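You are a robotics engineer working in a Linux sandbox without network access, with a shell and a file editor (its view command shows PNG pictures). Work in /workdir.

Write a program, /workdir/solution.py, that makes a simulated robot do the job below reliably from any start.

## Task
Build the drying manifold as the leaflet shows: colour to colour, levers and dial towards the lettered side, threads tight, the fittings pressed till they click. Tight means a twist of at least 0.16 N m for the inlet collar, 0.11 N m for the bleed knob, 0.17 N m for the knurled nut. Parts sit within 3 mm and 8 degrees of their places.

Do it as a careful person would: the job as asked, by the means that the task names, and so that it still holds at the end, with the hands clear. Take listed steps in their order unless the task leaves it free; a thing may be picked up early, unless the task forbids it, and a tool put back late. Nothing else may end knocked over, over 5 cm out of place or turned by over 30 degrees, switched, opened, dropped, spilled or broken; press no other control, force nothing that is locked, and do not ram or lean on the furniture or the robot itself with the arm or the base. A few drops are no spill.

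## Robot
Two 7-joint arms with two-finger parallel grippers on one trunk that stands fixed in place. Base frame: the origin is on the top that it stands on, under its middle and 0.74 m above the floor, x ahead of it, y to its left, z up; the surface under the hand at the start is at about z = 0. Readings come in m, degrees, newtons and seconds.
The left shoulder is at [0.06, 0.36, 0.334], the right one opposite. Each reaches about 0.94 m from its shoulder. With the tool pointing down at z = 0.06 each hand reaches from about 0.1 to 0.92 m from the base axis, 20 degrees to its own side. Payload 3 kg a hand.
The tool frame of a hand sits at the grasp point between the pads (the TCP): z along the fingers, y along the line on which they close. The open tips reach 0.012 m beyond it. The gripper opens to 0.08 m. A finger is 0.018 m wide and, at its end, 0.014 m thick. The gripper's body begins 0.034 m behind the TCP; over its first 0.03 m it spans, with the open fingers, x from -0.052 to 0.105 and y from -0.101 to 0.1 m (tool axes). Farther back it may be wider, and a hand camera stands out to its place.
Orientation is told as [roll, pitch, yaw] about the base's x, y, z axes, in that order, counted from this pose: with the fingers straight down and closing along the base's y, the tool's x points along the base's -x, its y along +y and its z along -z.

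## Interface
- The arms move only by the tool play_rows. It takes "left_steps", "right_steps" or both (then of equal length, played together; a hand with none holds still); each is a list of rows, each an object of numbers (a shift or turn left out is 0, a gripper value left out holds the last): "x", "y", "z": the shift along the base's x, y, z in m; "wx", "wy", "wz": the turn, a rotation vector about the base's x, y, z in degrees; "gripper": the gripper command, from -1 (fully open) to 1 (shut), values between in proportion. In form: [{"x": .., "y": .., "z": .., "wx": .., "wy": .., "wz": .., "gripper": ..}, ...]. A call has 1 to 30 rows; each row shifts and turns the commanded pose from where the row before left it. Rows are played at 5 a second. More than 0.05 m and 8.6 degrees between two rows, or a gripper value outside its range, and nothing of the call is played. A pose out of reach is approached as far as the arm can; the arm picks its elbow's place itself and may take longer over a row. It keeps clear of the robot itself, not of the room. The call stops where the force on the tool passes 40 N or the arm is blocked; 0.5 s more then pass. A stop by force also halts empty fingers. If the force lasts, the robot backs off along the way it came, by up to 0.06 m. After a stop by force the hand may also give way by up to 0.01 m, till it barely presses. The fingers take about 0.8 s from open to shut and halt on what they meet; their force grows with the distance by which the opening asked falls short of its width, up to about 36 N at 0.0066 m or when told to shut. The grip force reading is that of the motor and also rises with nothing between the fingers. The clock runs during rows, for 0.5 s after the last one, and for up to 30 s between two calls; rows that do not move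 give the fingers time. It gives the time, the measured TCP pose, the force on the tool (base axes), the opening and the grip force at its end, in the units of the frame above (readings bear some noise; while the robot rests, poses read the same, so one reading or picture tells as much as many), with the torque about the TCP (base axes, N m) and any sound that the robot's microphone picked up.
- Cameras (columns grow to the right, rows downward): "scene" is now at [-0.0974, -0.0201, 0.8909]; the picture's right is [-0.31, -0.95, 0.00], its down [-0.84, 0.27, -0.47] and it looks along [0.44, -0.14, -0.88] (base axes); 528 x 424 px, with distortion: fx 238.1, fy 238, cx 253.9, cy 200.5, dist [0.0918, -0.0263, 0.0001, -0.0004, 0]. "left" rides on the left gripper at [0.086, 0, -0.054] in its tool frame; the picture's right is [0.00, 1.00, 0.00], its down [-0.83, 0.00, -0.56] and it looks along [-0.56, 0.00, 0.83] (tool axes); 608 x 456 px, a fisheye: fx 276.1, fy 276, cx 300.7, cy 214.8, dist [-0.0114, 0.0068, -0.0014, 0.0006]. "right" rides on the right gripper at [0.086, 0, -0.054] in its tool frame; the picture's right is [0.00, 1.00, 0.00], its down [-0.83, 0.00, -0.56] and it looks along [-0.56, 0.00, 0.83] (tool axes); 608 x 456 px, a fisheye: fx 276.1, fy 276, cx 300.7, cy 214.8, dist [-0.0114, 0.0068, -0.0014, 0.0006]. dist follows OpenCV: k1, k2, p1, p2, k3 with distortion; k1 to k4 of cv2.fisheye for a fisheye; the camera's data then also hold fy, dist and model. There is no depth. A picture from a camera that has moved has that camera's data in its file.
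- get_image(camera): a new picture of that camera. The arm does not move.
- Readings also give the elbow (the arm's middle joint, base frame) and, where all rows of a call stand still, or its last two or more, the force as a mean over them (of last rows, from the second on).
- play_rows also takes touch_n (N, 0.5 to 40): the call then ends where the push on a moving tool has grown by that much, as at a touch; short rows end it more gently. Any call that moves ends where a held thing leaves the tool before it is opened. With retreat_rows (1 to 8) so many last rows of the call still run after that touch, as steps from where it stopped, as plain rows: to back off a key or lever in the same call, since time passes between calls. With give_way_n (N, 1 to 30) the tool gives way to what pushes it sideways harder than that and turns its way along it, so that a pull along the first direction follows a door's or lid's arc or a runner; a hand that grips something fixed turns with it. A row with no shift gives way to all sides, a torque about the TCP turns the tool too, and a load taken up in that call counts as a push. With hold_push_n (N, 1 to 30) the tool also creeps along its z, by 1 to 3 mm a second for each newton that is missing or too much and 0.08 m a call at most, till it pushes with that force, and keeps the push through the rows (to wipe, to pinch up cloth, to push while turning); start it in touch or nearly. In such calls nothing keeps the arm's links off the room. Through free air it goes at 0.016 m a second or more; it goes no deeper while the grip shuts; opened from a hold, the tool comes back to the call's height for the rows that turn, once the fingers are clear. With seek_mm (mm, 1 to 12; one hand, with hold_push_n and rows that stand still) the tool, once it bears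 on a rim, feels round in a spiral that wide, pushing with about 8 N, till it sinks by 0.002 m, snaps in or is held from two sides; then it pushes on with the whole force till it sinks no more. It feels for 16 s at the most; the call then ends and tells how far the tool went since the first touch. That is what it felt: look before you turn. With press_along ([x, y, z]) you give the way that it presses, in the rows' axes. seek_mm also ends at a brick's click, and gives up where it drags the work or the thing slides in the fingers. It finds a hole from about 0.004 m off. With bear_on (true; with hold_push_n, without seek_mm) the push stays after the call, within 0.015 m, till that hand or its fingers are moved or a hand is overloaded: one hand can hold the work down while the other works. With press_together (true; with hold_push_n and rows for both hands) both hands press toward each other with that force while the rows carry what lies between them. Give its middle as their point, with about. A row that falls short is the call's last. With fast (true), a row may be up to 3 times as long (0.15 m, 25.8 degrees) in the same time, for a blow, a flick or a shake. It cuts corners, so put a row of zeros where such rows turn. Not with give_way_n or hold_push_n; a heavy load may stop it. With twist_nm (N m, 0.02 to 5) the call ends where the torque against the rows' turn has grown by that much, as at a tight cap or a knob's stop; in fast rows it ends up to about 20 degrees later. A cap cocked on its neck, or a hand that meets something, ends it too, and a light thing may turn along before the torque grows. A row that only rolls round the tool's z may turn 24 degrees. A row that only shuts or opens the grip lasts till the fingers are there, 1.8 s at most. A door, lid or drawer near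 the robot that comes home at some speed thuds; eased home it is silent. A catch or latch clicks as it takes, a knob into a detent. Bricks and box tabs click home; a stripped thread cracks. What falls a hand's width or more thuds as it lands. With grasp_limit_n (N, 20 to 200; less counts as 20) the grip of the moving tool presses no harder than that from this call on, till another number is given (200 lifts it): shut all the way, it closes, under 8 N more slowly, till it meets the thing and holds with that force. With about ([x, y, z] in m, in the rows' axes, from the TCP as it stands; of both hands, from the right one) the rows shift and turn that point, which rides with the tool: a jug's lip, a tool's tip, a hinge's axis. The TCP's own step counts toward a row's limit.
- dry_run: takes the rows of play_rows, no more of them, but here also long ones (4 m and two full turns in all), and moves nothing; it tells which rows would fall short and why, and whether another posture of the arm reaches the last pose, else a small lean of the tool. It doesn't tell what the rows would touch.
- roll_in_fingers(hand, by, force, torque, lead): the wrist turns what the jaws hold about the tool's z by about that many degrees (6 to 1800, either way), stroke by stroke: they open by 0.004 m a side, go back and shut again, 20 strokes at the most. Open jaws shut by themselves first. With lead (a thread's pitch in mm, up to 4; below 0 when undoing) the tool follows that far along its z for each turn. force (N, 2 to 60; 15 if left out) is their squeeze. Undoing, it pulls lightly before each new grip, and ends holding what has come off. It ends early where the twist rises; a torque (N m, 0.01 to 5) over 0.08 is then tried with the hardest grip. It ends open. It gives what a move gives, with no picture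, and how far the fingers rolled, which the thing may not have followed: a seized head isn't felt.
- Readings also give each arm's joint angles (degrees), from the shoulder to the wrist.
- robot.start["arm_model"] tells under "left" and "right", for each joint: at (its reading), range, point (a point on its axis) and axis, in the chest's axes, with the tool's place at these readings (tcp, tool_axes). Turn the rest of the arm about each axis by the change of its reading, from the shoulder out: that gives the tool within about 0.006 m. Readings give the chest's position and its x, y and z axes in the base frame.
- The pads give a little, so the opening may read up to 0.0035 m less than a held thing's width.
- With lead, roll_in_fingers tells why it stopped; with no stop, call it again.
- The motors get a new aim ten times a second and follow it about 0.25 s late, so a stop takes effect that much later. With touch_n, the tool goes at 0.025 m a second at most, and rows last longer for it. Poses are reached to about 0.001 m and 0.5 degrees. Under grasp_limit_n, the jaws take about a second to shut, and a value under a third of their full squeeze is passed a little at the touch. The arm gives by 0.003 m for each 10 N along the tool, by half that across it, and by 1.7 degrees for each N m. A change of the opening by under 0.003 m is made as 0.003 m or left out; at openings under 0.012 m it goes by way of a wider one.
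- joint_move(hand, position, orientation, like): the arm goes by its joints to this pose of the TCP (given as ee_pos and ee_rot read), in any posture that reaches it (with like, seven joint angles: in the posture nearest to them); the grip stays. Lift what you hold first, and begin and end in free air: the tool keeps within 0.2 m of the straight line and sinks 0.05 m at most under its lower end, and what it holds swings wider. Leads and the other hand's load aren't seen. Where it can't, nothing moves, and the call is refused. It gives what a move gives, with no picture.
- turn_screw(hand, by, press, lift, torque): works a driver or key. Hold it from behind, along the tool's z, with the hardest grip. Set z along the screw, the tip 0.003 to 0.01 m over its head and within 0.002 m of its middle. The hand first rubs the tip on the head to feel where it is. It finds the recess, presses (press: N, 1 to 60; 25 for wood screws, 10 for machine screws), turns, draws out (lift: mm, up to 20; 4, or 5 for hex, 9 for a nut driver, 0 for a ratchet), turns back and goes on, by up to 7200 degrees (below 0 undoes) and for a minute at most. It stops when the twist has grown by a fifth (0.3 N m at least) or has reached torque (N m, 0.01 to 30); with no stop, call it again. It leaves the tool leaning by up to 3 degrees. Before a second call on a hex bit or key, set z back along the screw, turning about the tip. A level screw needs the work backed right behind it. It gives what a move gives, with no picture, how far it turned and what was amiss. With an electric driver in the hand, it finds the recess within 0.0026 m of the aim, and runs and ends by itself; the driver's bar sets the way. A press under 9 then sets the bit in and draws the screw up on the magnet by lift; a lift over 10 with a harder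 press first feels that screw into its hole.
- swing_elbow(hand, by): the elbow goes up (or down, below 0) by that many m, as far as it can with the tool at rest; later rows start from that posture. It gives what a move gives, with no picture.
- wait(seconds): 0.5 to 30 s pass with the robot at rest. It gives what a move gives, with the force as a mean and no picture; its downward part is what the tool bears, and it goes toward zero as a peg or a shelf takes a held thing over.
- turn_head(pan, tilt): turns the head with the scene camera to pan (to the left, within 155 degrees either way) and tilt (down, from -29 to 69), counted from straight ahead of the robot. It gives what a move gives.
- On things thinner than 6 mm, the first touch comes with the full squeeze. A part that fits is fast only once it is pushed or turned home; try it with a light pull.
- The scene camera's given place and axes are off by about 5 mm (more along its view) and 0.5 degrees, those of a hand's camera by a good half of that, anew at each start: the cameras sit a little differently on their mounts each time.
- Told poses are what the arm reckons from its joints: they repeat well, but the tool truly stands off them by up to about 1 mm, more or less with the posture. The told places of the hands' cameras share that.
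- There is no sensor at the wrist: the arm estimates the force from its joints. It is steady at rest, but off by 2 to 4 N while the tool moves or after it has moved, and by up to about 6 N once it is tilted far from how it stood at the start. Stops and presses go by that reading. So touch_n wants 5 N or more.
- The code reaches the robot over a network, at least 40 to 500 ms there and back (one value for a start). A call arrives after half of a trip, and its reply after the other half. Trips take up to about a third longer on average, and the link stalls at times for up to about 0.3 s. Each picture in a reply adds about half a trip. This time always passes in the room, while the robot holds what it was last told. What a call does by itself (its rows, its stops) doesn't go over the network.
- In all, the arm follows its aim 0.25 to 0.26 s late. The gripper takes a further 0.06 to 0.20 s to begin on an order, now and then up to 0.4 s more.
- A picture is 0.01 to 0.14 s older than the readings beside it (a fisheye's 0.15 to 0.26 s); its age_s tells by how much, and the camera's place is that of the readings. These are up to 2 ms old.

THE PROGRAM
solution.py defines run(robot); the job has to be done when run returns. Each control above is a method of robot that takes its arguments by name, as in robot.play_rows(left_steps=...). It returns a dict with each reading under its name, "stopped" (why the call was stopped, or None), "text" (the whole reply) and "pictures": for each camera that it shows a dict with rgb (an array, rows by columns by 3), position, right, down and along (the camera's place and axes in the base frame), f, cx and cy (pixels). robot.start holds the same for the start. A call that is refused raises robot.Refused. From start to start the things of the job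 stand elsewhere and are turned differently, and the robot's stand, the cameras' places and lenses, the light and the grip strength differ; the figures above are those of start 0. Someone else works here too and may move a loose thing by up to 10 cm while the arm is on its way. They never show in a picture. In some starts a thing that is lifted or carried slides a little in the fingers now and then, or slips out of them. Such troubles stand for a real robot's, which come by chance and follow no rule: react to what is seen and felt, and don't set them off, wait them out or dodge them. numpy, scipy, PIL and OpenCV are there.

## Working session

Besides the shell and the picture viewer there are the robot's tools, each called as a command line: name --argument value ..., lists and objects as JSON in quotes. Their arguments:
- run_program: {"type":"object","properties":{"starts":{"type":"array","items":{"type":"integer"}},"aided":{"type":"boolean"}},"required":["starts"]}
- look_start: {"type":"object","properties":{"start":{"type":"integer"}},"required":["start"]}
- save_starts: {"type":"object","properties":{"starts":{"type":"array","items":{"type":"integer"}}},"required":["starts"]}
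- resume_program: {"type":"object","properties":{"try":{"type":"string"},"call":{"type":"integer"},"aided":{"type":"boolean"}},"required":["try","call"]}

Start 0 reads:
t: 0.0
left_ee_pos: [0.6311, 0.0333, 0.274]
left_ee_rot: [0.0, 0.0, 0.0]
left_ft_force: [0.0, 0.0, 0.0]
left_moment: [0.0, 0.0, 0.0]
left_width: 0.0801
left_grasp_force: 0.1
left_joint angles: [24.9, 22.0, 5.5, 97.3, -2.4, 60.8, 31.2]
left_elbow: [0.233, 0.271, 0.5959]
right_ee_pos: [0.4203, -0.5241, 0.2778]
right_ee_rot: [0.0, 0.0, 0.0]
right_ft_force: [0.0, 0.0, 0.0]
right_moment: [0.0, 0.0, 0.0]
right_width: 0.0801
right_grasp_force: 0.0
right_joint angles: [-26.0, -22.6, 1.4, 150.8, 0.7, 51.8, -25.1]
right_elbow: [0.02, -0.3379, 0.6569]
chest position: [0.0001, 0.0001, 0.334]
chest axes: [[1.0, 0.0, 0.0], [0.0, 1.0, 0.0], [0.0, 0.0, 1.0]]
head pan, tilt: [-17.8, 62.2]
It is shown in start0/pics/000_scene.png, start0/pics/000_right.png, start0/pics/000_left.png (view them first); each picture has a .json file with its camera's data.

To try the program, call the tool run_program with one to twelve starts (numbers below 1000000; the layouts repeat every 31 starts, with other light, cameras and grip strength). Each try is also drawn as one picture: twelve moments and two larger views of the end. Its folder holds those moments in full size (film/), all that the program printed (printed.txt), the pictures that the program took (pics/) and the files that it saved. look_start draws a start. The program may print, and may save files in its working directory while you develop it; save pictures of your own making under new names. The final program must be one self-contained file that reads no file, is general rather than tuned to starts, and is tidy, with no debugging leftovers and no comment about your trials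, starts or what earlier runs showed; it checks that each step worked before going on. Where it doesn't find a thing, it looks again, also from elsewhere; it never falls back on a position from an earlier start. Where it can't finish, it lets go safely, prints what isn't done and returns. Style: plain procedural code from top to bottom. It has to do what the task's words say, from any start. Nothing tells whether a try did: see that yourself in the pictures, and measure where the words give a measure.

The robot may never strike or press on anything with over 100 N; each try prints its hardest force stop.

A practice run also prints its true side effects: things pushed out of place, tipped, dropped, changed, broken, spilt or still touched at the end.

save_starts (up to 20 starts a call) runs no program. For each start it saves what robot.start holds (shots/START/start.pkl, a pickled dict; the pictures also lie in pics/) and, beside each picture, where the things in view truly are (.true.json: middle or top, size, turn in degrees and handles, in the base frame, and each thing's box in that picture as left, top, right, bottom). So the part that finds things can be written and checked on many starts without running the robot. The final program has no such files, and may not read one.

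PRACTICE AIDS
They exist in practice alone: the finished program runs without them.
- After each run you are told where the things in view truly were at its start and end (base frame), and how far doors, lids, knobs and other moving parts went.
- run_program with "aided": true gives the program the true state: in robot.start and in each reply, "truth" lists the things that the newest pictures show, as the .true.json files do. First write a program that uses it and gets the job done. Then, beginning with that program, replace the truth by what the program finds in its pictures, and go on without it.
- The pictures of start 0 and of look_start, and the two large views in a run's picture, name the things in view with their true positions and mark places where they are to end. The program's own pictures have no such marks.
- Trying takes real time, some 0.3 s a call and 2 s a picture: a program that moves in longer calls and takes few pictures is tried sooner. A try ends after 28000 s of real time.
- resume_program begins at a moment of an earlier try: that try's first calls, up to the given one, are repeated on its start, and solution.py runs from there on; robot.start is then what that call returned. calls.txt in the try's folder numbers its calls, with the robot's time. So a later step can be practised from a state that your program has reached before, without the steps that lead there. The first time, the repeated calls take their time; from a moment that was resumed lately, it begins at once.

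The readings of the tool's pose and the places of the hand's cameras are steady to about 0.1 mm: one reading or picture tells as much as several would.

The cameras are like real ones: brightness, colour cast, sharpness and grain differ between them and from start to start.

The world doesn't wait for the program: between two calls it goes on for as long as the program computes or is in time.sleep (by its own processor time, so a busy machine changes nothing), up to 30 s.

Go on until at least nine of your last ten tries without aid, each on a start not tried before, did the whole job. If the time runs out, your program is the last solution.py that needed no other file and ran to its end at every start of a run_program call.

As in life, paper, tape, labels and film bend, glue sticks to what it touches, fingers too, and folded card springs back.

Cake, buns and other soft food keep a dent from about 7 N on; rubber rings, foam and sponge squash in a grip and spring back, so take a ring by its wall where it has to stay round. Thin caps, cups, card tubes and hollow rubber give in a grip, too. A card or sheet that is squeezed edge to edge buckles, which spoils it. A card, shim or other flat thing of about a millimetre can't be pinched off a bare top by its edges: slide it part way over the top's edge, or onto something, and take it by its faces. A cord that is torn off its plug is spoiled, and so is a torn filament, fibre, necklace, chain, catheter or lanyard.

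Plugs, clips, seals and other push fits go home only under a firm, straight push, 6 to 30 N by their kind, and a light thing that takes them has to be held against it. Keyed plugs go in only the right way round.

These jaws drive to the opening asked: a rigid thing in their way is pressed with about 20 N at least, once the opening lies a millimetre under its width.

```bash
cd /workdir; ls -laR . | head -50; cat start0/pics/*.json; nproc; free -g; python3 -V
```

```text
.:
total 16
drwxr-xr-x  4 agent agent 4096 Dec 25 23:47 .
drwxr-xr-x 22 root  root  4096 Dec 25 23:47 ..
drwxr-xr-x  2 agent agent 4096 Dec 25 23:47 pics
drwxr-xr-x  3 agent agent 4096 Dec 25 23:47 start0

./pics:
total 8
drwxr-xr-x 2 agent agent 4096 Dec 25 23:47 .
drwxr-xr-x 4 agent agent 4096 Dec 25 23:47 ..

./start0:
total 12
drwxr-xr-x 3 agent agent 4096 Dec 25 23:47 .
drwxr-xr-x 4 agent agent 4096 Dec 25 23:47 ..
drwxr-xr-x 2 agent agent 4096 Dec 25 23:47 pics

./start0/pics:
total 1156
drwxr-xr-x 2 agent agent   4096 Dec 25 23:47 .
drwxr-xr-x 3 agent agent   4096 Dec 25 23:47 ..
-rw-r--r-- 1 agent agent    272 Jan  1  1970 000_left.json
-rw-r--r-- 1 agent agent 403486 Jan  1  1970 000_left.png
-rw-r--r-- 1 agent agent    271 Jan  1  1970 000_right.json
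-rw-r--r-- 1 agent agent 420769 Jan  1  1970 000_right.png
-rw-r--r-- 1 agent agent    279 Jan  1  1970 000_scene.json
-rw-r--r-- 1 agent agent 331821 Jan  1  1970 000_scene.png
{"position": [0.545, 0.0331, 0.3281], "right": [-0.0015, 1.0, -0.0002], "down": [0.8272, 0.0013, 0.5619], "along": [0.5619, 0.0006, -0.8272], "f": 276.1, "cx": 300.7, "cy": 214.8, "fy": 276.0, "dist": [-0.0114, 0.0068, -0.0014, 0.0006], "model": "fisheye", "age_s": 0.244}{"position": [0.3333, -0.5239, 0.332], "right": [-0.0013, 1.0, 0.0004], "down": [0.8273, 0.0009, 0.5619], "along": [0.5619, 0.001, -0.8273], "f": 276.1, "cx": 300.7, "cy": 214.8, "fy": 276.0, "dist": [-0.0114, 0.0068, -0.0014, 0.0006], "model": "fisheye", "age_s": 0.252}{"position": [-0.0974, -0.0201, 0.8909], "right": [-0.3055, -0.9522, 0.0], "down": [-0.8425, 0.2703, -0.466], "along": [0.4437, -0.1424, -0.8848], "f": 238.1, "cx": 253.9, "cy": 200.5, "fy": 238.0, "dist": [0.0918, -0.0263, 0.0001, -0.0004, 0], "model": "radial", "age_s": 0.021}2
               total        used        free      shared  buff/cache   available
Mem:               3           0           3           0           0           3
Swap:              0           0           0
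Python 3.13.15
```

View /workdir/start0/pics/000_scene.png

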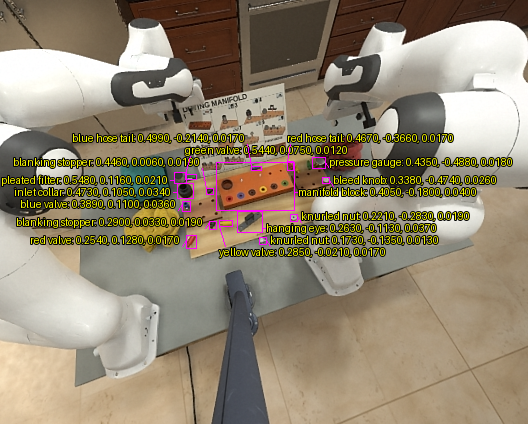

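View /workdir/start0/pics/000_right.png

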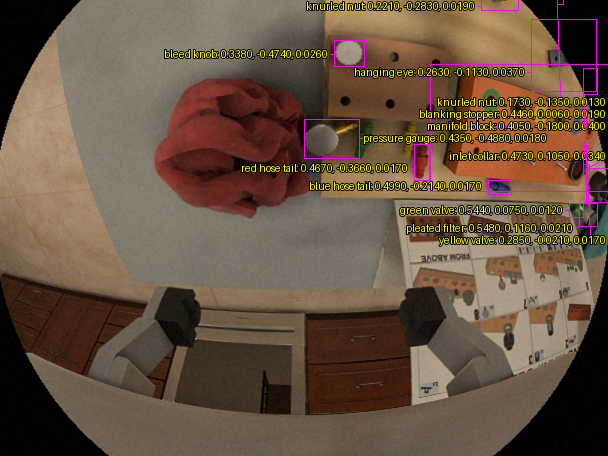

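View /workdir/start0/pics/000_left.png

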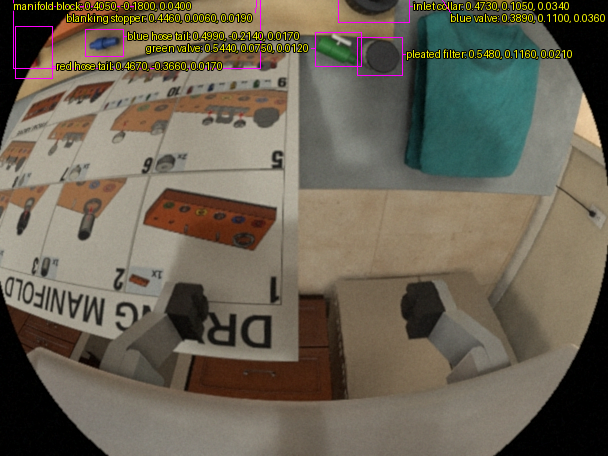

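save_starts --starts '[0,1,2,3,4,5,6,7,8,9,10,11,12,13,14,15,16,17,18,19]'

```text
shots/0: start.pkl, pics/000_scene.true.json, pics/000_right.true.json, pics/000_left.true.json
shots/1: start.pkl, pics/000_scene.true.json, pics/000_right.true.json, pics/000_left.true.json
shots/2: start.pkl, pics/000_scene.true.json, pics/000_right.true.json, pics/000_left.true.json
shots/3: start.pkl, pics/000_scene.true.json, pics/000_right.true.json, pics/000_left.true.json
shots/4: start.pkl, pics/000_scene.true.json, pics/000_right.true.json, pics/000_left.true.json
shots/5: start.pkl, pics/000_scene.true.json, pics/000_right.true.json, pics/000_left.true.json
shots/6: start.pkl, pics/000_scene.true.json, pics/000_right.true.json, pics/000_left.true.json
shots/7: start.pkl, pics/000_scene.true.json, pics/000_right.true.json, pics/000_left.true.json
shots/8: start.pkl, pics/000_scene.true.json, pics/000_right.true.json, pics/000_left.true.json
shots/9: start.pkl, pics/000_scene.true.json, pics/000_right.true.json, pics/000_left.true.json
shots/10: start.pkl, pics/000_scene.true.json, pics/000_right.true.json, pics/000_left.true.json
shots/11: start.pkl, pics/000_scene.true.json, pics/000_right.true.json, pics/000_left.true.json
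shots/12: start.pkl, pics/000_scene.true.json, pics/000_right.true.json, pics/000_left.true.json
shots/13: start.pkl, pics/000_scene.true.json, pics/000_right.true.json, pics/000_left.true.json
shots/14: start.pkl, pics/000_scene.true.json, pics/000_right.true.json, pics/000_left.true.json
shots/15: start.pkl, pics/000_scene.true.json, pics/000_right.true.json, pics/000_left.true.json
shots/16: start.pkl, pics/000_scene.true.json, pics/000_right.true.json, pics/000_left.true.json
shots/17: start.pkl, pics/000_scene.true.json, pics/000_right.true.json, pics/000_left.true.json
shots/18: start.pkl, pics/000_scene.true.json, pics/000_right.true.json, pics/000_left.true.json
shots/19: start.pkl, pics/000_scene.true.json, pics/000_right.true.json, pics/000_left.true.json
```

look_start --start 1

```text
t: 0.0
left_ee_pos: [0.5994, 0.2248, 0.3069]
left_ee_rot: [0.0, 0.0, 0.1]
left_ft_force: [0.0, 0.0, 0.0]
left_moment: [0.0, 0.0, 0.0]
left_width: 0.0799
left_grasp_force: 0.0
left_joint angles: [9.4, 2.9, 4.7, 118.9, -0.3, 58.3, 14.3]
left_elbow: [0.155, 0.3371, 0.646]
right_ee_pos: [0.5536, -0.238, 0.2982]
right_ee_rot: [0.0, 0.0, 0.0]
right_ft_force: [0.0, 0.0, 0.0]
right_moment: [0.0, 0.0, 0.0]
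right_width: 0.0799
right_grasp_force: 0.1
right_joint angles: [9.2, -4.5, 4.6, 129.1, 0.4, 55.4, 13.6]
right_elbow: [0.115, -0.344, 0.6551]
chest position: [0.0, 0.0, 0.334]
chest axes: [[1.0, 0.0, 0.0], [0.0, 1.0, 0.0], [0.0, 0.0, 1.0]]
head pan, tilt: [-4.8, 64.5]
pictures: runs/002_start1/pics/000_scene.png, runs/002_start1/pics/000_right.png, runs/002_start1/pics/000_left.png
```

```bash
cd /workdir; ls shots/0 shots/0/pics; python3 -c "
import json
d=json.load(open('shots/0/pics/000_scene.true.json'))
print(json.dumps(d)[:8000])
"; python3 -c "
import pickle
d=pickle.load(open('/workdir/shots/0/start.pkl','rb'))
for k,v in d.items():
    if k!='pictures': print(k,':',v)
for k,v in d['pictures'].items(): print(k,{a:(b if a!='rgb' else b.shape) for a,b in v.items()})
"
```

```text
shots/0:
pics
start.pkl

shots/0/pics:
000_left.json
000_left.png
000_left.true.json
000_right.json
000_right.png
000_right.true.json
000_scene.json
000_scene.png
000_scene.true.json
{"time_s": 0.0, "things": [{"name": "manifold block", "centre": [0.405, -0.18, 0.04], "size": [0.3, 0.128, 0.061], "yaw": -90.0, "tilt": 0, "foot_top_z": [0.009, 0.07], "box": [216, 162, 294, 210]}, {"name": "pleated filter", "centre": [0.548, 0.116, 0.021], "size": [0.036, 0.036, 0.042], "yaw": -157.0, "tilt": 0, "foot_top_z": [0.0, 0.042], "box": [174, 172, 186, 183]}, {"name": "hanging eye", "centre": [0.263, -0.113, 0.037], "size": [0.112, 0.026, 0.056], "yaw": -69.0, "tilt": 0, "foot_top_z": [0.009, 0.065], "box": [237, 211, 262, 232]}, {"name": "inlet collar", "centre": [0.473, 0.105, 0.034], "size": [0.056, 0.056, 0.05], "yaw": -90.0, "tilt": 0, "foot_top_z": [0.009, 0.059], "box": [177, 183, 193, 198]}, {"name": "knurled nut", "centre": [0.173, -0.135, 0.013], "size": [0.025, 0.025, 0.019], "yaw": -90.0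, "tilt": 90, "foot_top_z": [-0.001, 0.026], "box": [259, 237, 266, 244]}, {"name": "knurled nut", "centre": [0.221, -0.283, 0.019], "size": [0.025, 0.025, 0.019], "yaw": 31.0, "tilt": 0, "foot_top_z": [0.009, 0.028], "box": [290, 214, 297, 221]}, {"name": "bleed knob", "centre": [0.338, -0.474, 0.026], "size": [0.026, 0.026, 0.026], "yaw": -90.0, "tilt": 0, "foot_top_z": [0.013, 0.039], "box": [322, 177, 329, 183]}, {"name": "pressure gauge", "centre": [0.435, -0.488, 0.018], "size": [0.04, 0.018, 0.065], "yaw": 25.0, "tilt": 90, "foot_top_z": [0.009, 0.027], "box": [312, 157, 325, 168]}, {"name": "blanking stopper", "centre": [0.29, 0.033, 0.019], "size": [0.02, 0.02, 0.028], "yaw": -121.0, "tilt": 90, "foot_top_z": [0.007, 0.031], "box": [209, 221, 216, 229]}, {"name": "blanking stopper", "centre": [0.446, 0.006, 0.019], "size": [0.02, 0.02, 0.028], "yaw": 9.0, "tilt": 90, "foot_top_z": [0.005, 0.033], "box": [206, 188, 213, 194]}, {"name": "red valve", "centre": [0.254, 0.128, 0.017], "size": [0.02, 0.028, 0.048], "yaw": 49.0, "tilt": 90, "foot_top_z": [0.003, 0.032], "box": [186, 235, 196, 248]}, {"name": "blue valve", "centre": [0.389, 0.11, 0.036], "size": [0.02, 0.028, 0.048], "yaw": -90.0, "tilt": 0, "foot_top_z": [0.012, 0.06], "box": [182, 201, 190, 211]}, {"name": "yellow valve", "centre": [0.285, -0.021, 0.017], "size": [0.02, 0.028, 0.048], "yaw": -15.0, "tilt": 90, "foot_top_z": [0.003, 0.032], "box": [219, 220, 232, 226]}, {"name": "green valve", "centre": [0.544, 0.075, 0.012], "size": [0.02, 0.028, 0.048], "yaw": 155.0, "tilt": 90, "foot_top_z": [-0.003, 0.027], "box": [185, 174, 196, 179]}, {"name": "red hose tail", "centre": [0.467, -0.366, 0.017], "size": [0.017, 0.017, 0.046], "yaw": 93.0, "tilt": 90, "foot_top_z": [0.007, 0.027], "box": [287, 161,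 293, 170]}, {"name": "blue hose tail", "centre": [0.499, -0.214, 0.017], "size": [0.017, 0.017, 0.046], "yaw": 173.0, "tilt": 90, "foot_top_z": [0.007, 0.027], "box": [251, 166, 261, 170]}]}
stopped : None
text : t: 0.0
left_ee_pos: [0.6311, 0.0333, 0.274]
left_ee_rot: [0.0, 0.0, 0.0]
left_ft_force: [0.0, 0.0, 0.0]
left_moment: [0.0, 0.0, 0.0]
left_width: 0.0801
left_grasp_force: 0.1
left_joint angles: [24.9, 22.0, 5.5, 97.3, -2.4, 60.8, 31.2]
left_elbow: [0.233, 0.271, 0.5959]
right_ee_pos: [0.4203, -0.5241, 0.2778]
right_ee_rot: [0.0, 0.0, 0.0]
right_ft_force: [0.0, 0.0, 0.0]
right_moment: [0.0, 0.0, 0.0]
right_width: 0.0801
right_grasp_force: 0.0
right_joint angles: [-26.0, -22.6, 1.4, 150.8, 0.7, 51.8, -25.1]
right_elbow: [0.02, -0.3379, 0.6569]
chest position: [0.0001, 0.0001, 0.334]
chest axes: [[1.0, 0.0, 0.0], [0.0, 1.0, 0.0], [0.0, 0.0, 1.0]]
head pan, tilt: [-17.8, 62.2]
t : 0.0
left_ee_pos : [0.6311, 0.0333, 0.274]
left_ee_rot : [0.0, 0.0, 0.0]
left_ft_force : [0.0, 0.0, 0.0]
left_moment : [0.0, 0.0, 0.0]
left_width : 0.0801
left_grasp_force : 0.1
left_joint angles : [24.9, 22.0, 5.5, 97.3, -2.4, 60.8, 31.2]
left_elbow : [0.233, 0.271, 0.5959]
right_ee_pos : [0.4203, -0.5241, 0.2778]
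right_ee_rot : [0.0, 0.0, 0.0]
right_ft_force : [0.0, 0.0, 0.0]
right_moment : [0.0, 0.0, 0.0]
right_width : 0.0801
right_grasp_force : 0.0
right_joint angles : [-26.0, -22.6, 1.4, 150.8, 0.7, 51.8, -25.1]
right_elbow : [0.02, -0.3379, 0.6569]
chest position : [0.0001, 0.0001, 0.334]
chest axes : [[1.0, 0.0, 0.0], [0.0, 1.0, 0.0], [0.0, 0.0, 1.0]]
head pan, tilt : [-17.8, 62.2]
arm_model : {'left': {'at': [24.93, 22.0, 5.55, 97.27, -2.36, 60.84, 31.24], 'range': [[-164.0, 164.0], [-99.0, 99.0], [-164.0, 164.0], [6.0, 174.0], [-164.0, 164.0], [-33.0, 179.0], [-209.0, 119.0]], 'point': [[0.06, 0.36, 0.0], [0.06, 0.36, 0.0], [0.1673, 0.3101, 0.293], [0.233, 0.2708, 0.2623], [0.5559, 0.079, 0.1472], [0.5559, 0.079, 0.1472], [0.6311, 0.0333, 0.0402]], 'axis': [[0.0, 0.0, -1.0], [0.4215, 0.9068, 0.0], [-0.3397, 0.1579, -0.9272], [0.5009, 0.8648, -0.0362], [-0.7467, 0.4529, 0.4871], [0.5185, 0.8551, -0.0002], [0.0, 0.0002, 1.0]], 'slides': [False, False, False, False, False, False, False], 'tcp': [0.6311, 0.0333, -0.0598], 'tool_axes': [[-1.0, -0.0002, 0.0], [-0.0002, 1.0, -0.0002], [0.0, -0.0002, -1.0]]}, 'right': {'at': [-25.96, -22.56, 1.44, 150.77, 0.7, 51.79, -25.07], 'range': [[-164.0, 164.0], [-99.0, 99.0], [-164.0, 164.0], [6.0, 174.0], [-164.0, 164.0], [-33.0, 179.0], [-209.0, 119.0]], 'point': [[0.06, -0.36, 0.0], [0.06, -0.36, 0.0], [-0.049, -0.3069, 0.2919], [0.0204, -0.3384, 0.3235], [0.3404, -0.4869, 0.1508], [0.3404, -0.4869, 0.1508], [0.4201, -0.5242, 0.0438]], 'axis': [[0.0, 0.0, 1.0], [0.4377, 0.8991, 0.0], [-0.345, 0.1679, 0.9235], [0.4166, 0.909, -0.0097], [0.7118, -0.3328, -0.6185], [0.4235, 0.9059, -0.0001], [-0.0001, 0.0, -1.0]], 'slides': [False, False, False, False, False, False, False], 'tcp': [0.4201, -0.5242, -0.0562], 'tool_axes': [[-1.0, -0.0002, 0.0001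], [-0.0002, 1.0, 0.0], [-0.0001, 0.0, -1.0]]}}
scene {'position': array([-0.0974, -0.0201,  0.8909]), 'right': array([-0.3055, -0.9522,  0.    ]), 'down': array([-0.8425,  0.2703, -0.466 ]), 'along': array([ 0.4437, -0.1424, -0.8848]), 'f': 238.1, 'cx': 253.9, 'cy': 200.5, 'fy': 238.0, 'dist': array([ 0.0918, -0.0263,  0.0001, -0.0004,  0.    ]), 'model': 'radial', 'age_s': 0.021, 'rgb': (424, 528, 3)}
right {'position': array([ 0.3333, -0.5239,  0.332 ]), 'right': array([-1.3e-03,  1.0e+00,  4.0e-04]), 'down': array([0.8273, 0.0009, 0.5619]), 'along': array([ 0.5619,  0.001 , -0.8273]), 'f': 276.1, 'cx': 300.7, 'cy': 214.8, 'fy': 276.0, 'dist': array([-0.0114,  0.0068, -0.0014,  0.0006]), 'model': 'fisheye', 'age_s': 0.252, 'rgb': (456, 608, 3)}
left {'position': array([0.545 , 0.0331, 0.3281]), 'right': array([-1.5e-03,  1.0e+00, -2.0e-04]), 'down': array([0.8272, 0.0013, 0.5619]), 'along': array([ 5.619e-01,  6.000e-04, -8.272e-01]), 'f': 276.1, 'cx': 300.7, 'cy': 214.8, 'fy': 276.0, 'dist': array([-0.0114,  0.0068, -0.0014,  0.0006]), 'model': 'fisheye', 'age_s': 0.244, 'rgb': (456, 608, 3)}
```

View /workdir/runs/002_start1/pics/000_scene.png

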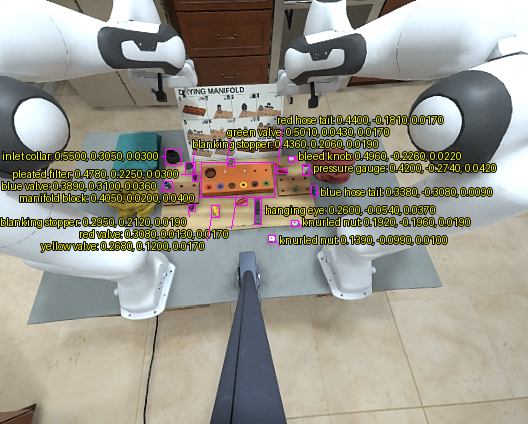

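```bash
cd /workdir; cat > tab.py <<'E'
import json,sys,glob
for s in sys.argv[1:]:
    seen={}
    for c in ['scene','left','right']:
        d=json.load(open(f'shots/{s}/pics/000_{c}.true.json'))
        for t in d['things']:
            seen[(t['name'],tuple(t['centre']))]=t
    print('--- start',s,len(seen))
    for k,t in seen.items():
        ex={a:b for a,b in t.items() if a not in('name','centre','size','yaw','tilt','foot_top_z','box')}
        print(f"{t['name']:18s}{t['centre']} size {t['size']} yaw {t['yaw']} tilt {t['tilt']} z {t['foot_top_z']} {ex or ''}")
E
python3 tab.py 1 2 3 4 5 6 7
```

```text
--- start 1 16
manifold block    [0.405, 0.02, 0.04] size [0.3, 0.128, 0.061] yaw -90.0 tilt 0 z [0.009, 0.07] 
pleated filter    [0.478, 0.225, 0.03] size [0.036, 0.036, 0.042] yaw -90.0 tilt 0 z [0.009, 0.051] 
hanging eye       [0.26, -0.054, 0.037] size [0.112, 0.026, 0.056] yaw 177.0 tilt 0 z [0.009, 0.065] 
inlet collar      [0.55, 0.305, 0.03] size [0.056, 0.056, 0.05] yaw -94.0 tilt 12 z [0.0, 0.061] 
knurled nut       [0.192, -0.196, 0.019] size [0.025, 0.025, 0.019] yaw -31.0 tilt 0 z [0.009, 0.028] 
knurled nut       [0.139, -0.099, 0.01] size [0.025, 0.025, 0.019] yaw 159.0 tilt 0 z [0.0, 0.019] 
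bleed knob        [0.496, -0.226, 0.022] size [0.026, 0.026, 0.026] yaw 118.0 tilt 0 z [0.009, 0.035] 
pressure gauge    [0.42, -0.274, 0.042] size [0.04, 0.018, 0.065] yaw -170.0 tilt 0 z [0.009, 0.074] 
blanking stopper  [0.295, 0.212, 0.019] size [0.02, 0.02, 0.028] yaw -126.0 tilt 90 z [0.007, 0.031] 
blanking stopper  [0.436, 0.206, 0.019] size [0.02, 0.02, 0.028] yaw -82.0 tilt 90 z [0.006, 0.032] 
red valve         [0.308, 0.013, 0.017] size [0.02, 0.028, 0.048] yaw 24.0 tilt 90 z [0.003, 0.032] 
blue valve        [0.389, 0.31, 0.036] size [0.02, 0.028, 0.048] yaw -90.0 tilt 0 z [0.012, 0.06] 
yellow valve      [0.268, 0.12, 0.017] size [0.02, 0.028, 0.048] yaw 109.0 tilt 90 z [0.003, 0.032] 
green valve       [0.501, 0.043, 0.017] size [0.02, 0.028, 0.048] yaw -109.0 tilt 90 z [0.003, 0.032] 
red hose tail     [0.44, -0.181, 0.017] size [0.017, 0.017, 0.046] yaw 167.0 tilt 90 z [0.007, 0.027] 
blue hose tail    [0.338, -0.308, 0.009] size [0.017, 0.017, 0.046] yaw 178.0 tilt 90 z [0.0, 0.017] 
--- start 2 16
manifold block    [0.405, -0.18, 0.04] size [0.3, 0.128, 0.061] yaw -90.0 tilt 0 z [0.009, 0.07] 
pleated filter    [0.477, 0.013, 0.03] size [0.036, 0.036, 0.042] yaw -128.0 tilt 0 z [0.009, 0.051] 
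hanging eye       [0.258, -0.18, 0.037] size [0.112, 0.026, 0.056] yaw -90.0 tilt 0 z [0.009, 0.065] 
inlet collar      [0.473, 0.105, 0.034] size [0.056, 0.056, 0.05] yaw -90.0 tilt 0 z [0.009, 0.059] 
knurled nut       [0.213, -0.139, 0.019] size [0.025, 0.025, 0.019] yaw 103.0 tilt 0 z [0.009, 0.028] 
knurled nut       [0.115, -0.171, 0.01] size [0.025, 0.025, 0.019] yaw -141.0 tilt 0 z [0.0, 0.019] 
bleed knob        [0.497, -0.431, 0.022] size [0.026, 0.026, 0.026] yaw 111.0 tilt 0 z [0.009, 0.035] 
pressure gauge    [0.44, -0.42, 0.018] size [0.04, 0.018, 0.065] yaw 41.0 tilt 90 z [0.009, 0.027] 
blanking stopper  [0.299, -0.079, 0.019] size [0.02, 0.02, 0.028] yaw -59.0 tilt 90 z [0.007, 0.031] 
blanking stopper  [0.56, 0.05, 0.014] size [0.02, 0.02, 0.028] yaw -9.0 tilt 180 z [0.0, 0.028] 
red valve         [0.313, -0.196, 0.017] size [0.02, 0.028, 0.048] yaw 52.0 tilt 90 z [0.003, 0.032] 
blue valve        [0.597, 0.121, 0.008] size [0.02, 0.028, 0.048] yaw -144.0 tilt 90 z [-0.006, 0.023] 
yellow valve      [0.226, 0.081, 0.017] size [0.02, 0.028, 0.048] yaw -156.0 tilt 90 z [0.003, 0.032] 
green valve       [0.389, 0.006, 0.036] size [0.02, 0.028, 0.048] yaw -90.0 tilt 0 z [0.012, 0.06] 
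red hose tail     [0.426, -0.491, 0.017] size [0.017, 0.017, 0.046] yaw -171.0 tilt 90 z [0.007, 0.027] 
blue hose tail    [0.504, -0.327, 0.017] size [0.017, 0.017, 0.046] yaw 130.0 tilt 90 z [0.007, 0.027] 
--- start 3 16
manifold block    [0.405, -0.18, 0.04] size [0.3, 0.128, 0.061] yaw -90.0 tilt 0 z [0.009, 0.07] 
pleated filter    [0.45, 0.03, 0.03] size [0.036, 0.036, 0.042] yaw 149.0 tilt 0 z [0.009, 0.051] 
hanging eye       [0.267, -0.129, 0.037] size [0.112, 0.026, 0.056] yaw 55.0 tilt 0 z [0.009, 0.065] 
inlet collar      [0.473, 0.105, 0.034] size [0.056, 0.056, 0.05] yaw -90.0 tilt 0 z [0.009, 0.059] 
knurled nut       [0.235, -0.221, 0.019] size [0.025, 0.025, 0.019] yaw -174.0 tilt 0 z [0.009, 0.028] 
knurled nut       [0.195, -0.136, 0.019] size [0.025, 0.025, 0.019] yaw -118.0 tilt 0 z [0.009, 0.028] 
bleed knob        [0.338, -0.474, 0.026] size [0.026, 0.026, 0.026] yaw -90.0 tilt 0 z [0.013, 0.039] 
pressure gauge    [0.493, -0.407, 0.018] size [0.04, 0.018, 0.065] yaw 36.0 tilt 90 z [0.009, 0.027] 
blanking stopper  [0.237, 0.122, 0.019] size [0.02, 0.02, 0.028] yaw 151.0 tilt 90 z [0.009, 0.029] 
blanking stopper  [0.557, 0.062, 0.01] size [0.02, 0.02, 0.028] yaw 72.0 tilt 90 z [-0.002, 0.022] 
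red valve         [0.295, 0.015, 0.017] size [0.02, 0.028, 0.048] yaw -39.0 tilt 90 z [0.003, 0.032] 
blue valve        [0.389, 0.11, 0.036] size [0.02, 0.028, 0.048] yaw -90.0 tilt 0 z [0.012, 0.06] 
yellow valve      [0.313, -0.233, 0.017] size [0.02, 0.028, 0.048] yaw -89.0 tilt 90 z [0.003, 0.032] 
green valve       [0.389, 0.006, 0.036] size [0.02, 0.028, 0.048] yaw -90.0 tilt 0 z [0.012, 0.06] 
red hose tail     [0.393, -0.474, 0.035] size [0.017, 0.017, 0.046] yaw -90.0 tilt 0 z [0.012, 0.058] 
blue hose tail    [0.468, -0.352, 0.018] size [0.017, 0.017, 0.046] yaw 160.0 tilt 90 z [0.009, 0.026] 
--- start 4 16
manifold block    [0.405, -0.18, 0.04] size [0.3, 0.128, 0.061] yaw -90.0 tilt 0 z [0.009, 0.07] 
pleated filter    [0.441, 0.01, 0.03] size [0.036, 0.036, 0.042] yaw -104.0 tilt 0 z [0.009, 0.051] 
hanging eye       [0.258, -0.18, 0.037] size [0.112, 0.026, 0.056] yaw -90.0 tilt 0 z [0.009, 0.065] 
inlet collar      [0.569, 0.105, 0.025] size [0.056, 0.056, 0.05] yaw -115.0 tilt 0 z [0.0, 0.05] 
knurled nut       [0.174, -0.113, 0.013] size [0.025, 0.025, 0.019] yaw -102.0 tilt 90 z [-0.003, 0.028] 
knurled nut       [0.189, -0.241, 0.019] size [0.025, 0.025, 0.019] yaw 150.0 tilt 0 z [0.009, 0.028] 
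bleed knob        [0.338, -0.474, 0.026] size [0.026, 0.026, 0.026] yaw -90.0 tilt 0 z [0.013, 0.039] 
pressure gauge    [0.393, -0.422, 0.045] size [0.04, 0.018, 0.065] yaw -90.0 tilt 0 z [0.012, 0.077] 
blanking stopper  [0.24, 0.088, 0.019] size [0.02, 0.02, 0.028] yaw -123.0 tilt 90 z [0.009, 0.029] 
blanking stopper  [0.425, 0.097, 0.019] size [0.02, 0.02, 0.028] yaw -88.0 tilt 90 z [0.009, 0.029] 
red valve         [0.312, -0.1, 0.017] size [0.02, 0.028, 0.048] yaw 20.0 tilt 90 z [0.003, 0.032] 
blue valve        [0.495, -0.056, 0.017] size [0.02, 0.028, 0.048] yaw 151.0 tilt 90 z [0.003, 0.032] 
yellow valve      [0.282, -0.019, 0.017] size [0.02, 0.028, 0.048] yaw 14.0 tilt 90 z [0.003, 0.032] 
green valve       [0.497, 0.018, 0.017] size [0.02, 0.028, 0.048] yaw 69.0 tilt 90 z [0.003, 0.032] 
red hose tail     [0.502, -0.246, 0.018] size [0.017, 0.017, 0.046] yaw 115.0 tilt 90 z [0.009, 0.026] 
blue hose tail    [0.463, -0.466, 0.018] size [0.017, 0.017, 0.046] yaw -27.0 tilt 90 z [0.009, 0.026] 
--- start 5 16
manifold block    [0.405, -0.18, 0.04] size [0.3, 0.128, 0.061] yaw -90.0 tilt 0 z [0.009, 0.07] 
pleated filter    [0.453, 0.024, 0.03] size [0.036, 0.036, 0.042] yaw 139.0 tilt 0 z [0.009, 0.051] 
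hanging eye       [0.258, -0.18, 0.037] size [0.112, 0.026, 0.056] yaw -90.0 tilt 0 z [0.009, 0.065] 
inlet collar      [0.473, 0.105, 0.034] size [0.056, 0.056, 0.05] yaw -90.0 tilt 0 z [0.009, 0.059] 
knurled nut       [0.156, -0.094, 0.01] size [0.025, 0.025, 0.019] yaw -105.0 tilt 180 z [0.0, 0.019] 
knurled nut       [0.212, -0.223, 0.019] size [0.025, 0.025, 0.019] yaw 143.0 tilt 0 z [0.009, 0.028] 
bleed knob        [0.338, -0.474, 0.026] size [0.026, 0.026, 0.026] yaw -90.0 tilt 0 z [0.013, 0.039] 
pressure gauge    [0.49, -0.45, 0.018] size [0.04, 0.018, 0.065] yaw 104.0 tilt 90 z [0.009, 0.027] 
blanking stopper  [0.308, -0.051, 0.019] size [0.02, 0.02, 0.028] yaw 31.0 tilt 90 z [0.006, 0.032] 
blanking stopper  [0.503, -0.171, 0.019] size [0.02, 0.02, 0.028] yaw 99.0 tilt 90 z [0.005, 0.033] 
red valve         [0.314, -0.242, 0.017] size [0.02, 0.028, 0.048] yaw -97.0 tilt 90 z [0.003, 0.032] 
blue valve        [0.58, 0.089, 0.008] size [0.02, 0.028, 0.048] yaw -166.0 tilt 90 z [-0.006, 0.023] 
yellow valve      [0.256, 0.076, 0.017] size [0.02, 0.028, 0.048] yaw -157.0 tilt 90 z [0.003, 0.032] 
green valve       [0.389, 0.006, 0.036] size [0.02, 0.028, 0.048] yaw -90.0 tilt 0 z [0.012, 0.06] 
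red hose tail     [0.502, -0.225, 0.017] size [0.017, 0.017, 0.046] yaw 143.0 tilt 90 z [0.007, 0.027] 
blue hose tail    [0.509, -0.358, 0.017] size [0.017, 0.017, 0.046] yaw 92.0 tilt 90 z [0.007, 0.027] 
--- start 6 16
manifold block    [0.405, -0.28, 0.04] size [0.3, 0.128, 0.061] yaw -90.0 tilt 0 z [0.009, 0.07] 
pleated filter    [0.587, 0.009, 0.021] size [0.036, 0.036, 0.042] yaw 100.0 tilt 0 z [0.0, 0.042] 
hanging eye       [0.266, -0.346, 0.037] size [0.112, 0.026, 0.056] yaw 173.0 tilt 0 z [0.009, 0.065] 
inlet collar      [0.473, 0.005, 0.034] size [0.056, 0.056, 0.05] yaw -90.0 tilt 0 z [0.009, 0.059] 
knurled nut       [0.241, -0.503, 0.019] size [0.025, 0.025, 0.019] yaw -15.0 tilt 0 z [0.009, 0.028] 
knurled nut       [0.144, -0.435, 0.01] size [0.025, 0.025, 0.019] yaw 110.0 tilt 0 z [0.0, 0.019] 
bleed knob        [0.338, -0.574, 0.026] size [0.026, 0.026, 0.026] yaw -90.0 tilt 0 z [0.013, 0.039] 
pressure gauge    [0.498, -0.489, 0.018] size [0.04, 0.018, 0.065] yaw 95.0 tilt 90 z [0.009, 0.027] 
blanking stopper  [0.235, 0.003, 0.019] size [0.02, 0.02, 0.028] yaw 114.0 tilt 90 z [0.009, 0.029] 
blanking stopper  [0.545, -0.044, 0.01] size [0.02, 0.02, 0.028] yaw 50.0 tilt 90 z [-0.002, 0.022] 
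red valve         [0.261, -0.052, 0.017] size [0.02, 0.028, 0.048] yaw 43.0 tilt 90 z [0.003, 0.032] 
blue valve        [0.465, -0.092, 0.017] size [0.02, 0.028, 0.048] yaw -72.0 tilt 90 z [0.003, 0.032] 
yellow valve      [0.271, -0.253, 0.017] size [0.02, 0.028, 0.048] yaw -71.0 tilt 90 z [0.003, 0.032] 
green valve       [0.389, -0.094, 0.036] size [0.02, 0.028, 0.048] yaw -90.0 tilt 0 z [0.012, 0.06] 
red hose tail     [0.393, -0.574, 0.035] size [0.017, 0.017, 0.046] yaw -90.0 tilt 0 z [0.012, 0.058] 
blue hose tail    [0.338, -0.47, 0.035] size [0.017, 0.017, 0.046] yaw -90.0 tilt 0 z [0.012, 0.058] 
--- start 7 16
manifold block    [0.405, -0.18, 0.04] size [0.3, 0.128, 0.061] yaw -90.0 tilt 0 z [0.009, 0.07] 
pleated filter    [0.444, 0.032, 0.03] size [0.036, 0.036, 0.042] yaw -98.0 tilt 0 z [0.009, 0.051] 
hanging eye       [0.272, -0.244, 0.037] size [0.112, 0.026, 0.056] yaw 178.0 tilt 0 z [0.009, 0.065] 
inlet collar      [0.473, 0.105, 0.034] size [0.056, 0.056, 0.05] yaw -90.0 tilt 0 z [0.009, 0.059] 
knurled nut       [0.204, -0.133, 0.019] size [0.025, 0.025, 0.019] yaw 70.0 tilt 0 z [0.009, 0.028] 
knurled nut       [0.246, -0.188, 0.019] size [0.025, 0.025, 0.019] yaw 134.0 tilt 0 z [0.009, 0.028] 
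bleed knob        [0.469, -0.398, 0.022] size [0.026, 0.026, 0.026] yaw 80.0 tilt 0 z [0.009, 0.035] 
pressure gauge    [0.433, -0.419, 0.018] size [0.04, 0.018, 0.065] yaw -175.0 tilt 90 z [0.009, 0.027] 
blanking stopper  [0.232, 0.116, 0.019] size [0.02, 0.02, 0.028] yaw -77.0 tilt 90 z [0.005, 0.033] 
blanking stopper  [0.506, -0.044, 0.019] size [0.02, 0.02, 0.028] yaw 11.0 tilt 90 z [0.009, 0.029] 
red valve         [0.294, 0.087, 0.018] size [0.02, 0.028, 0.048] yaw -42.0 tilt 90 z [0.006, 0.031] 
blue valve        [0.389, 0.11, 0.036] size [0.02, 0.028, 0.048] yaw -90.0 tilt 0 z [0.012, 0.06] 
yellow valve      [0.281, -0.012, 0.017] size [0.02, 0.028, 0.048] yaw 149.0 tilt 90 z [0.003, 0.032] 
green valve       [0.603, 0.072, 0.008] size [0.02, 0.028, 0.048] yaw -173.0 tilt 90 z [-0.006, 0.023] 
red hose tail     [0.447, -0.489, 0.018] size [0.017, 0.017, 0.046] yaw -112.0 tilt 90 z [0.008, 0.027] 
blue hose tail    [0.338, -0.37, 0.035] size [0.017, 0.017, 0.046] yaw -90.0 tilt 0 z [0.012, 0.058] 
```

save_starts --starts '[20,21,22,23,24,25,26,27,28,29,30]'

```text
shots/20: start.pkl, pics/000_scene.true.json, pics/000_right.true.json, pics/000_left.true.json
shots/21: start.pkl, pics/000_scene.true.json, pics/000_right.true.json, pics/000_left.true.json
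shots/22: start.pkl, pics/000_scene.true.json, pics/000_right.true.json, pics/000_left.true.json
shots/23: start.pkl, pics/000_scene.true.json, pics/000_right.true.json, pics/000_left.true.json
shots/24: start.pkl, pics/000_scene.true.json, pics/000_right.true.json, pics/000_left.true.json
shots/25: start.pkl, pics/000_scene.true.json, pics/000_right.true.json, pics/000_left.true.json
shots/26: start.pkl, pics/000_scene.true.json, pics/000_right.true.json, pics/000_left.true.json
shots/27: start.pkl, pics/000_scene.true.json, pics/000_right.true.json, pics/000_left.true.json
shots/28: start.pkl, pics/000_scene.true.json, pics/000_right.true.json, pics/000_left.true.json
shots/29: start.pkl, pics/000_scene.true.json, pics/000_right.true.json, pics/000_left.true.json
shots/30: start.pkl, pics/000_scene.true.json, pics/000_right.true.json, pics/000_left.true.json
```

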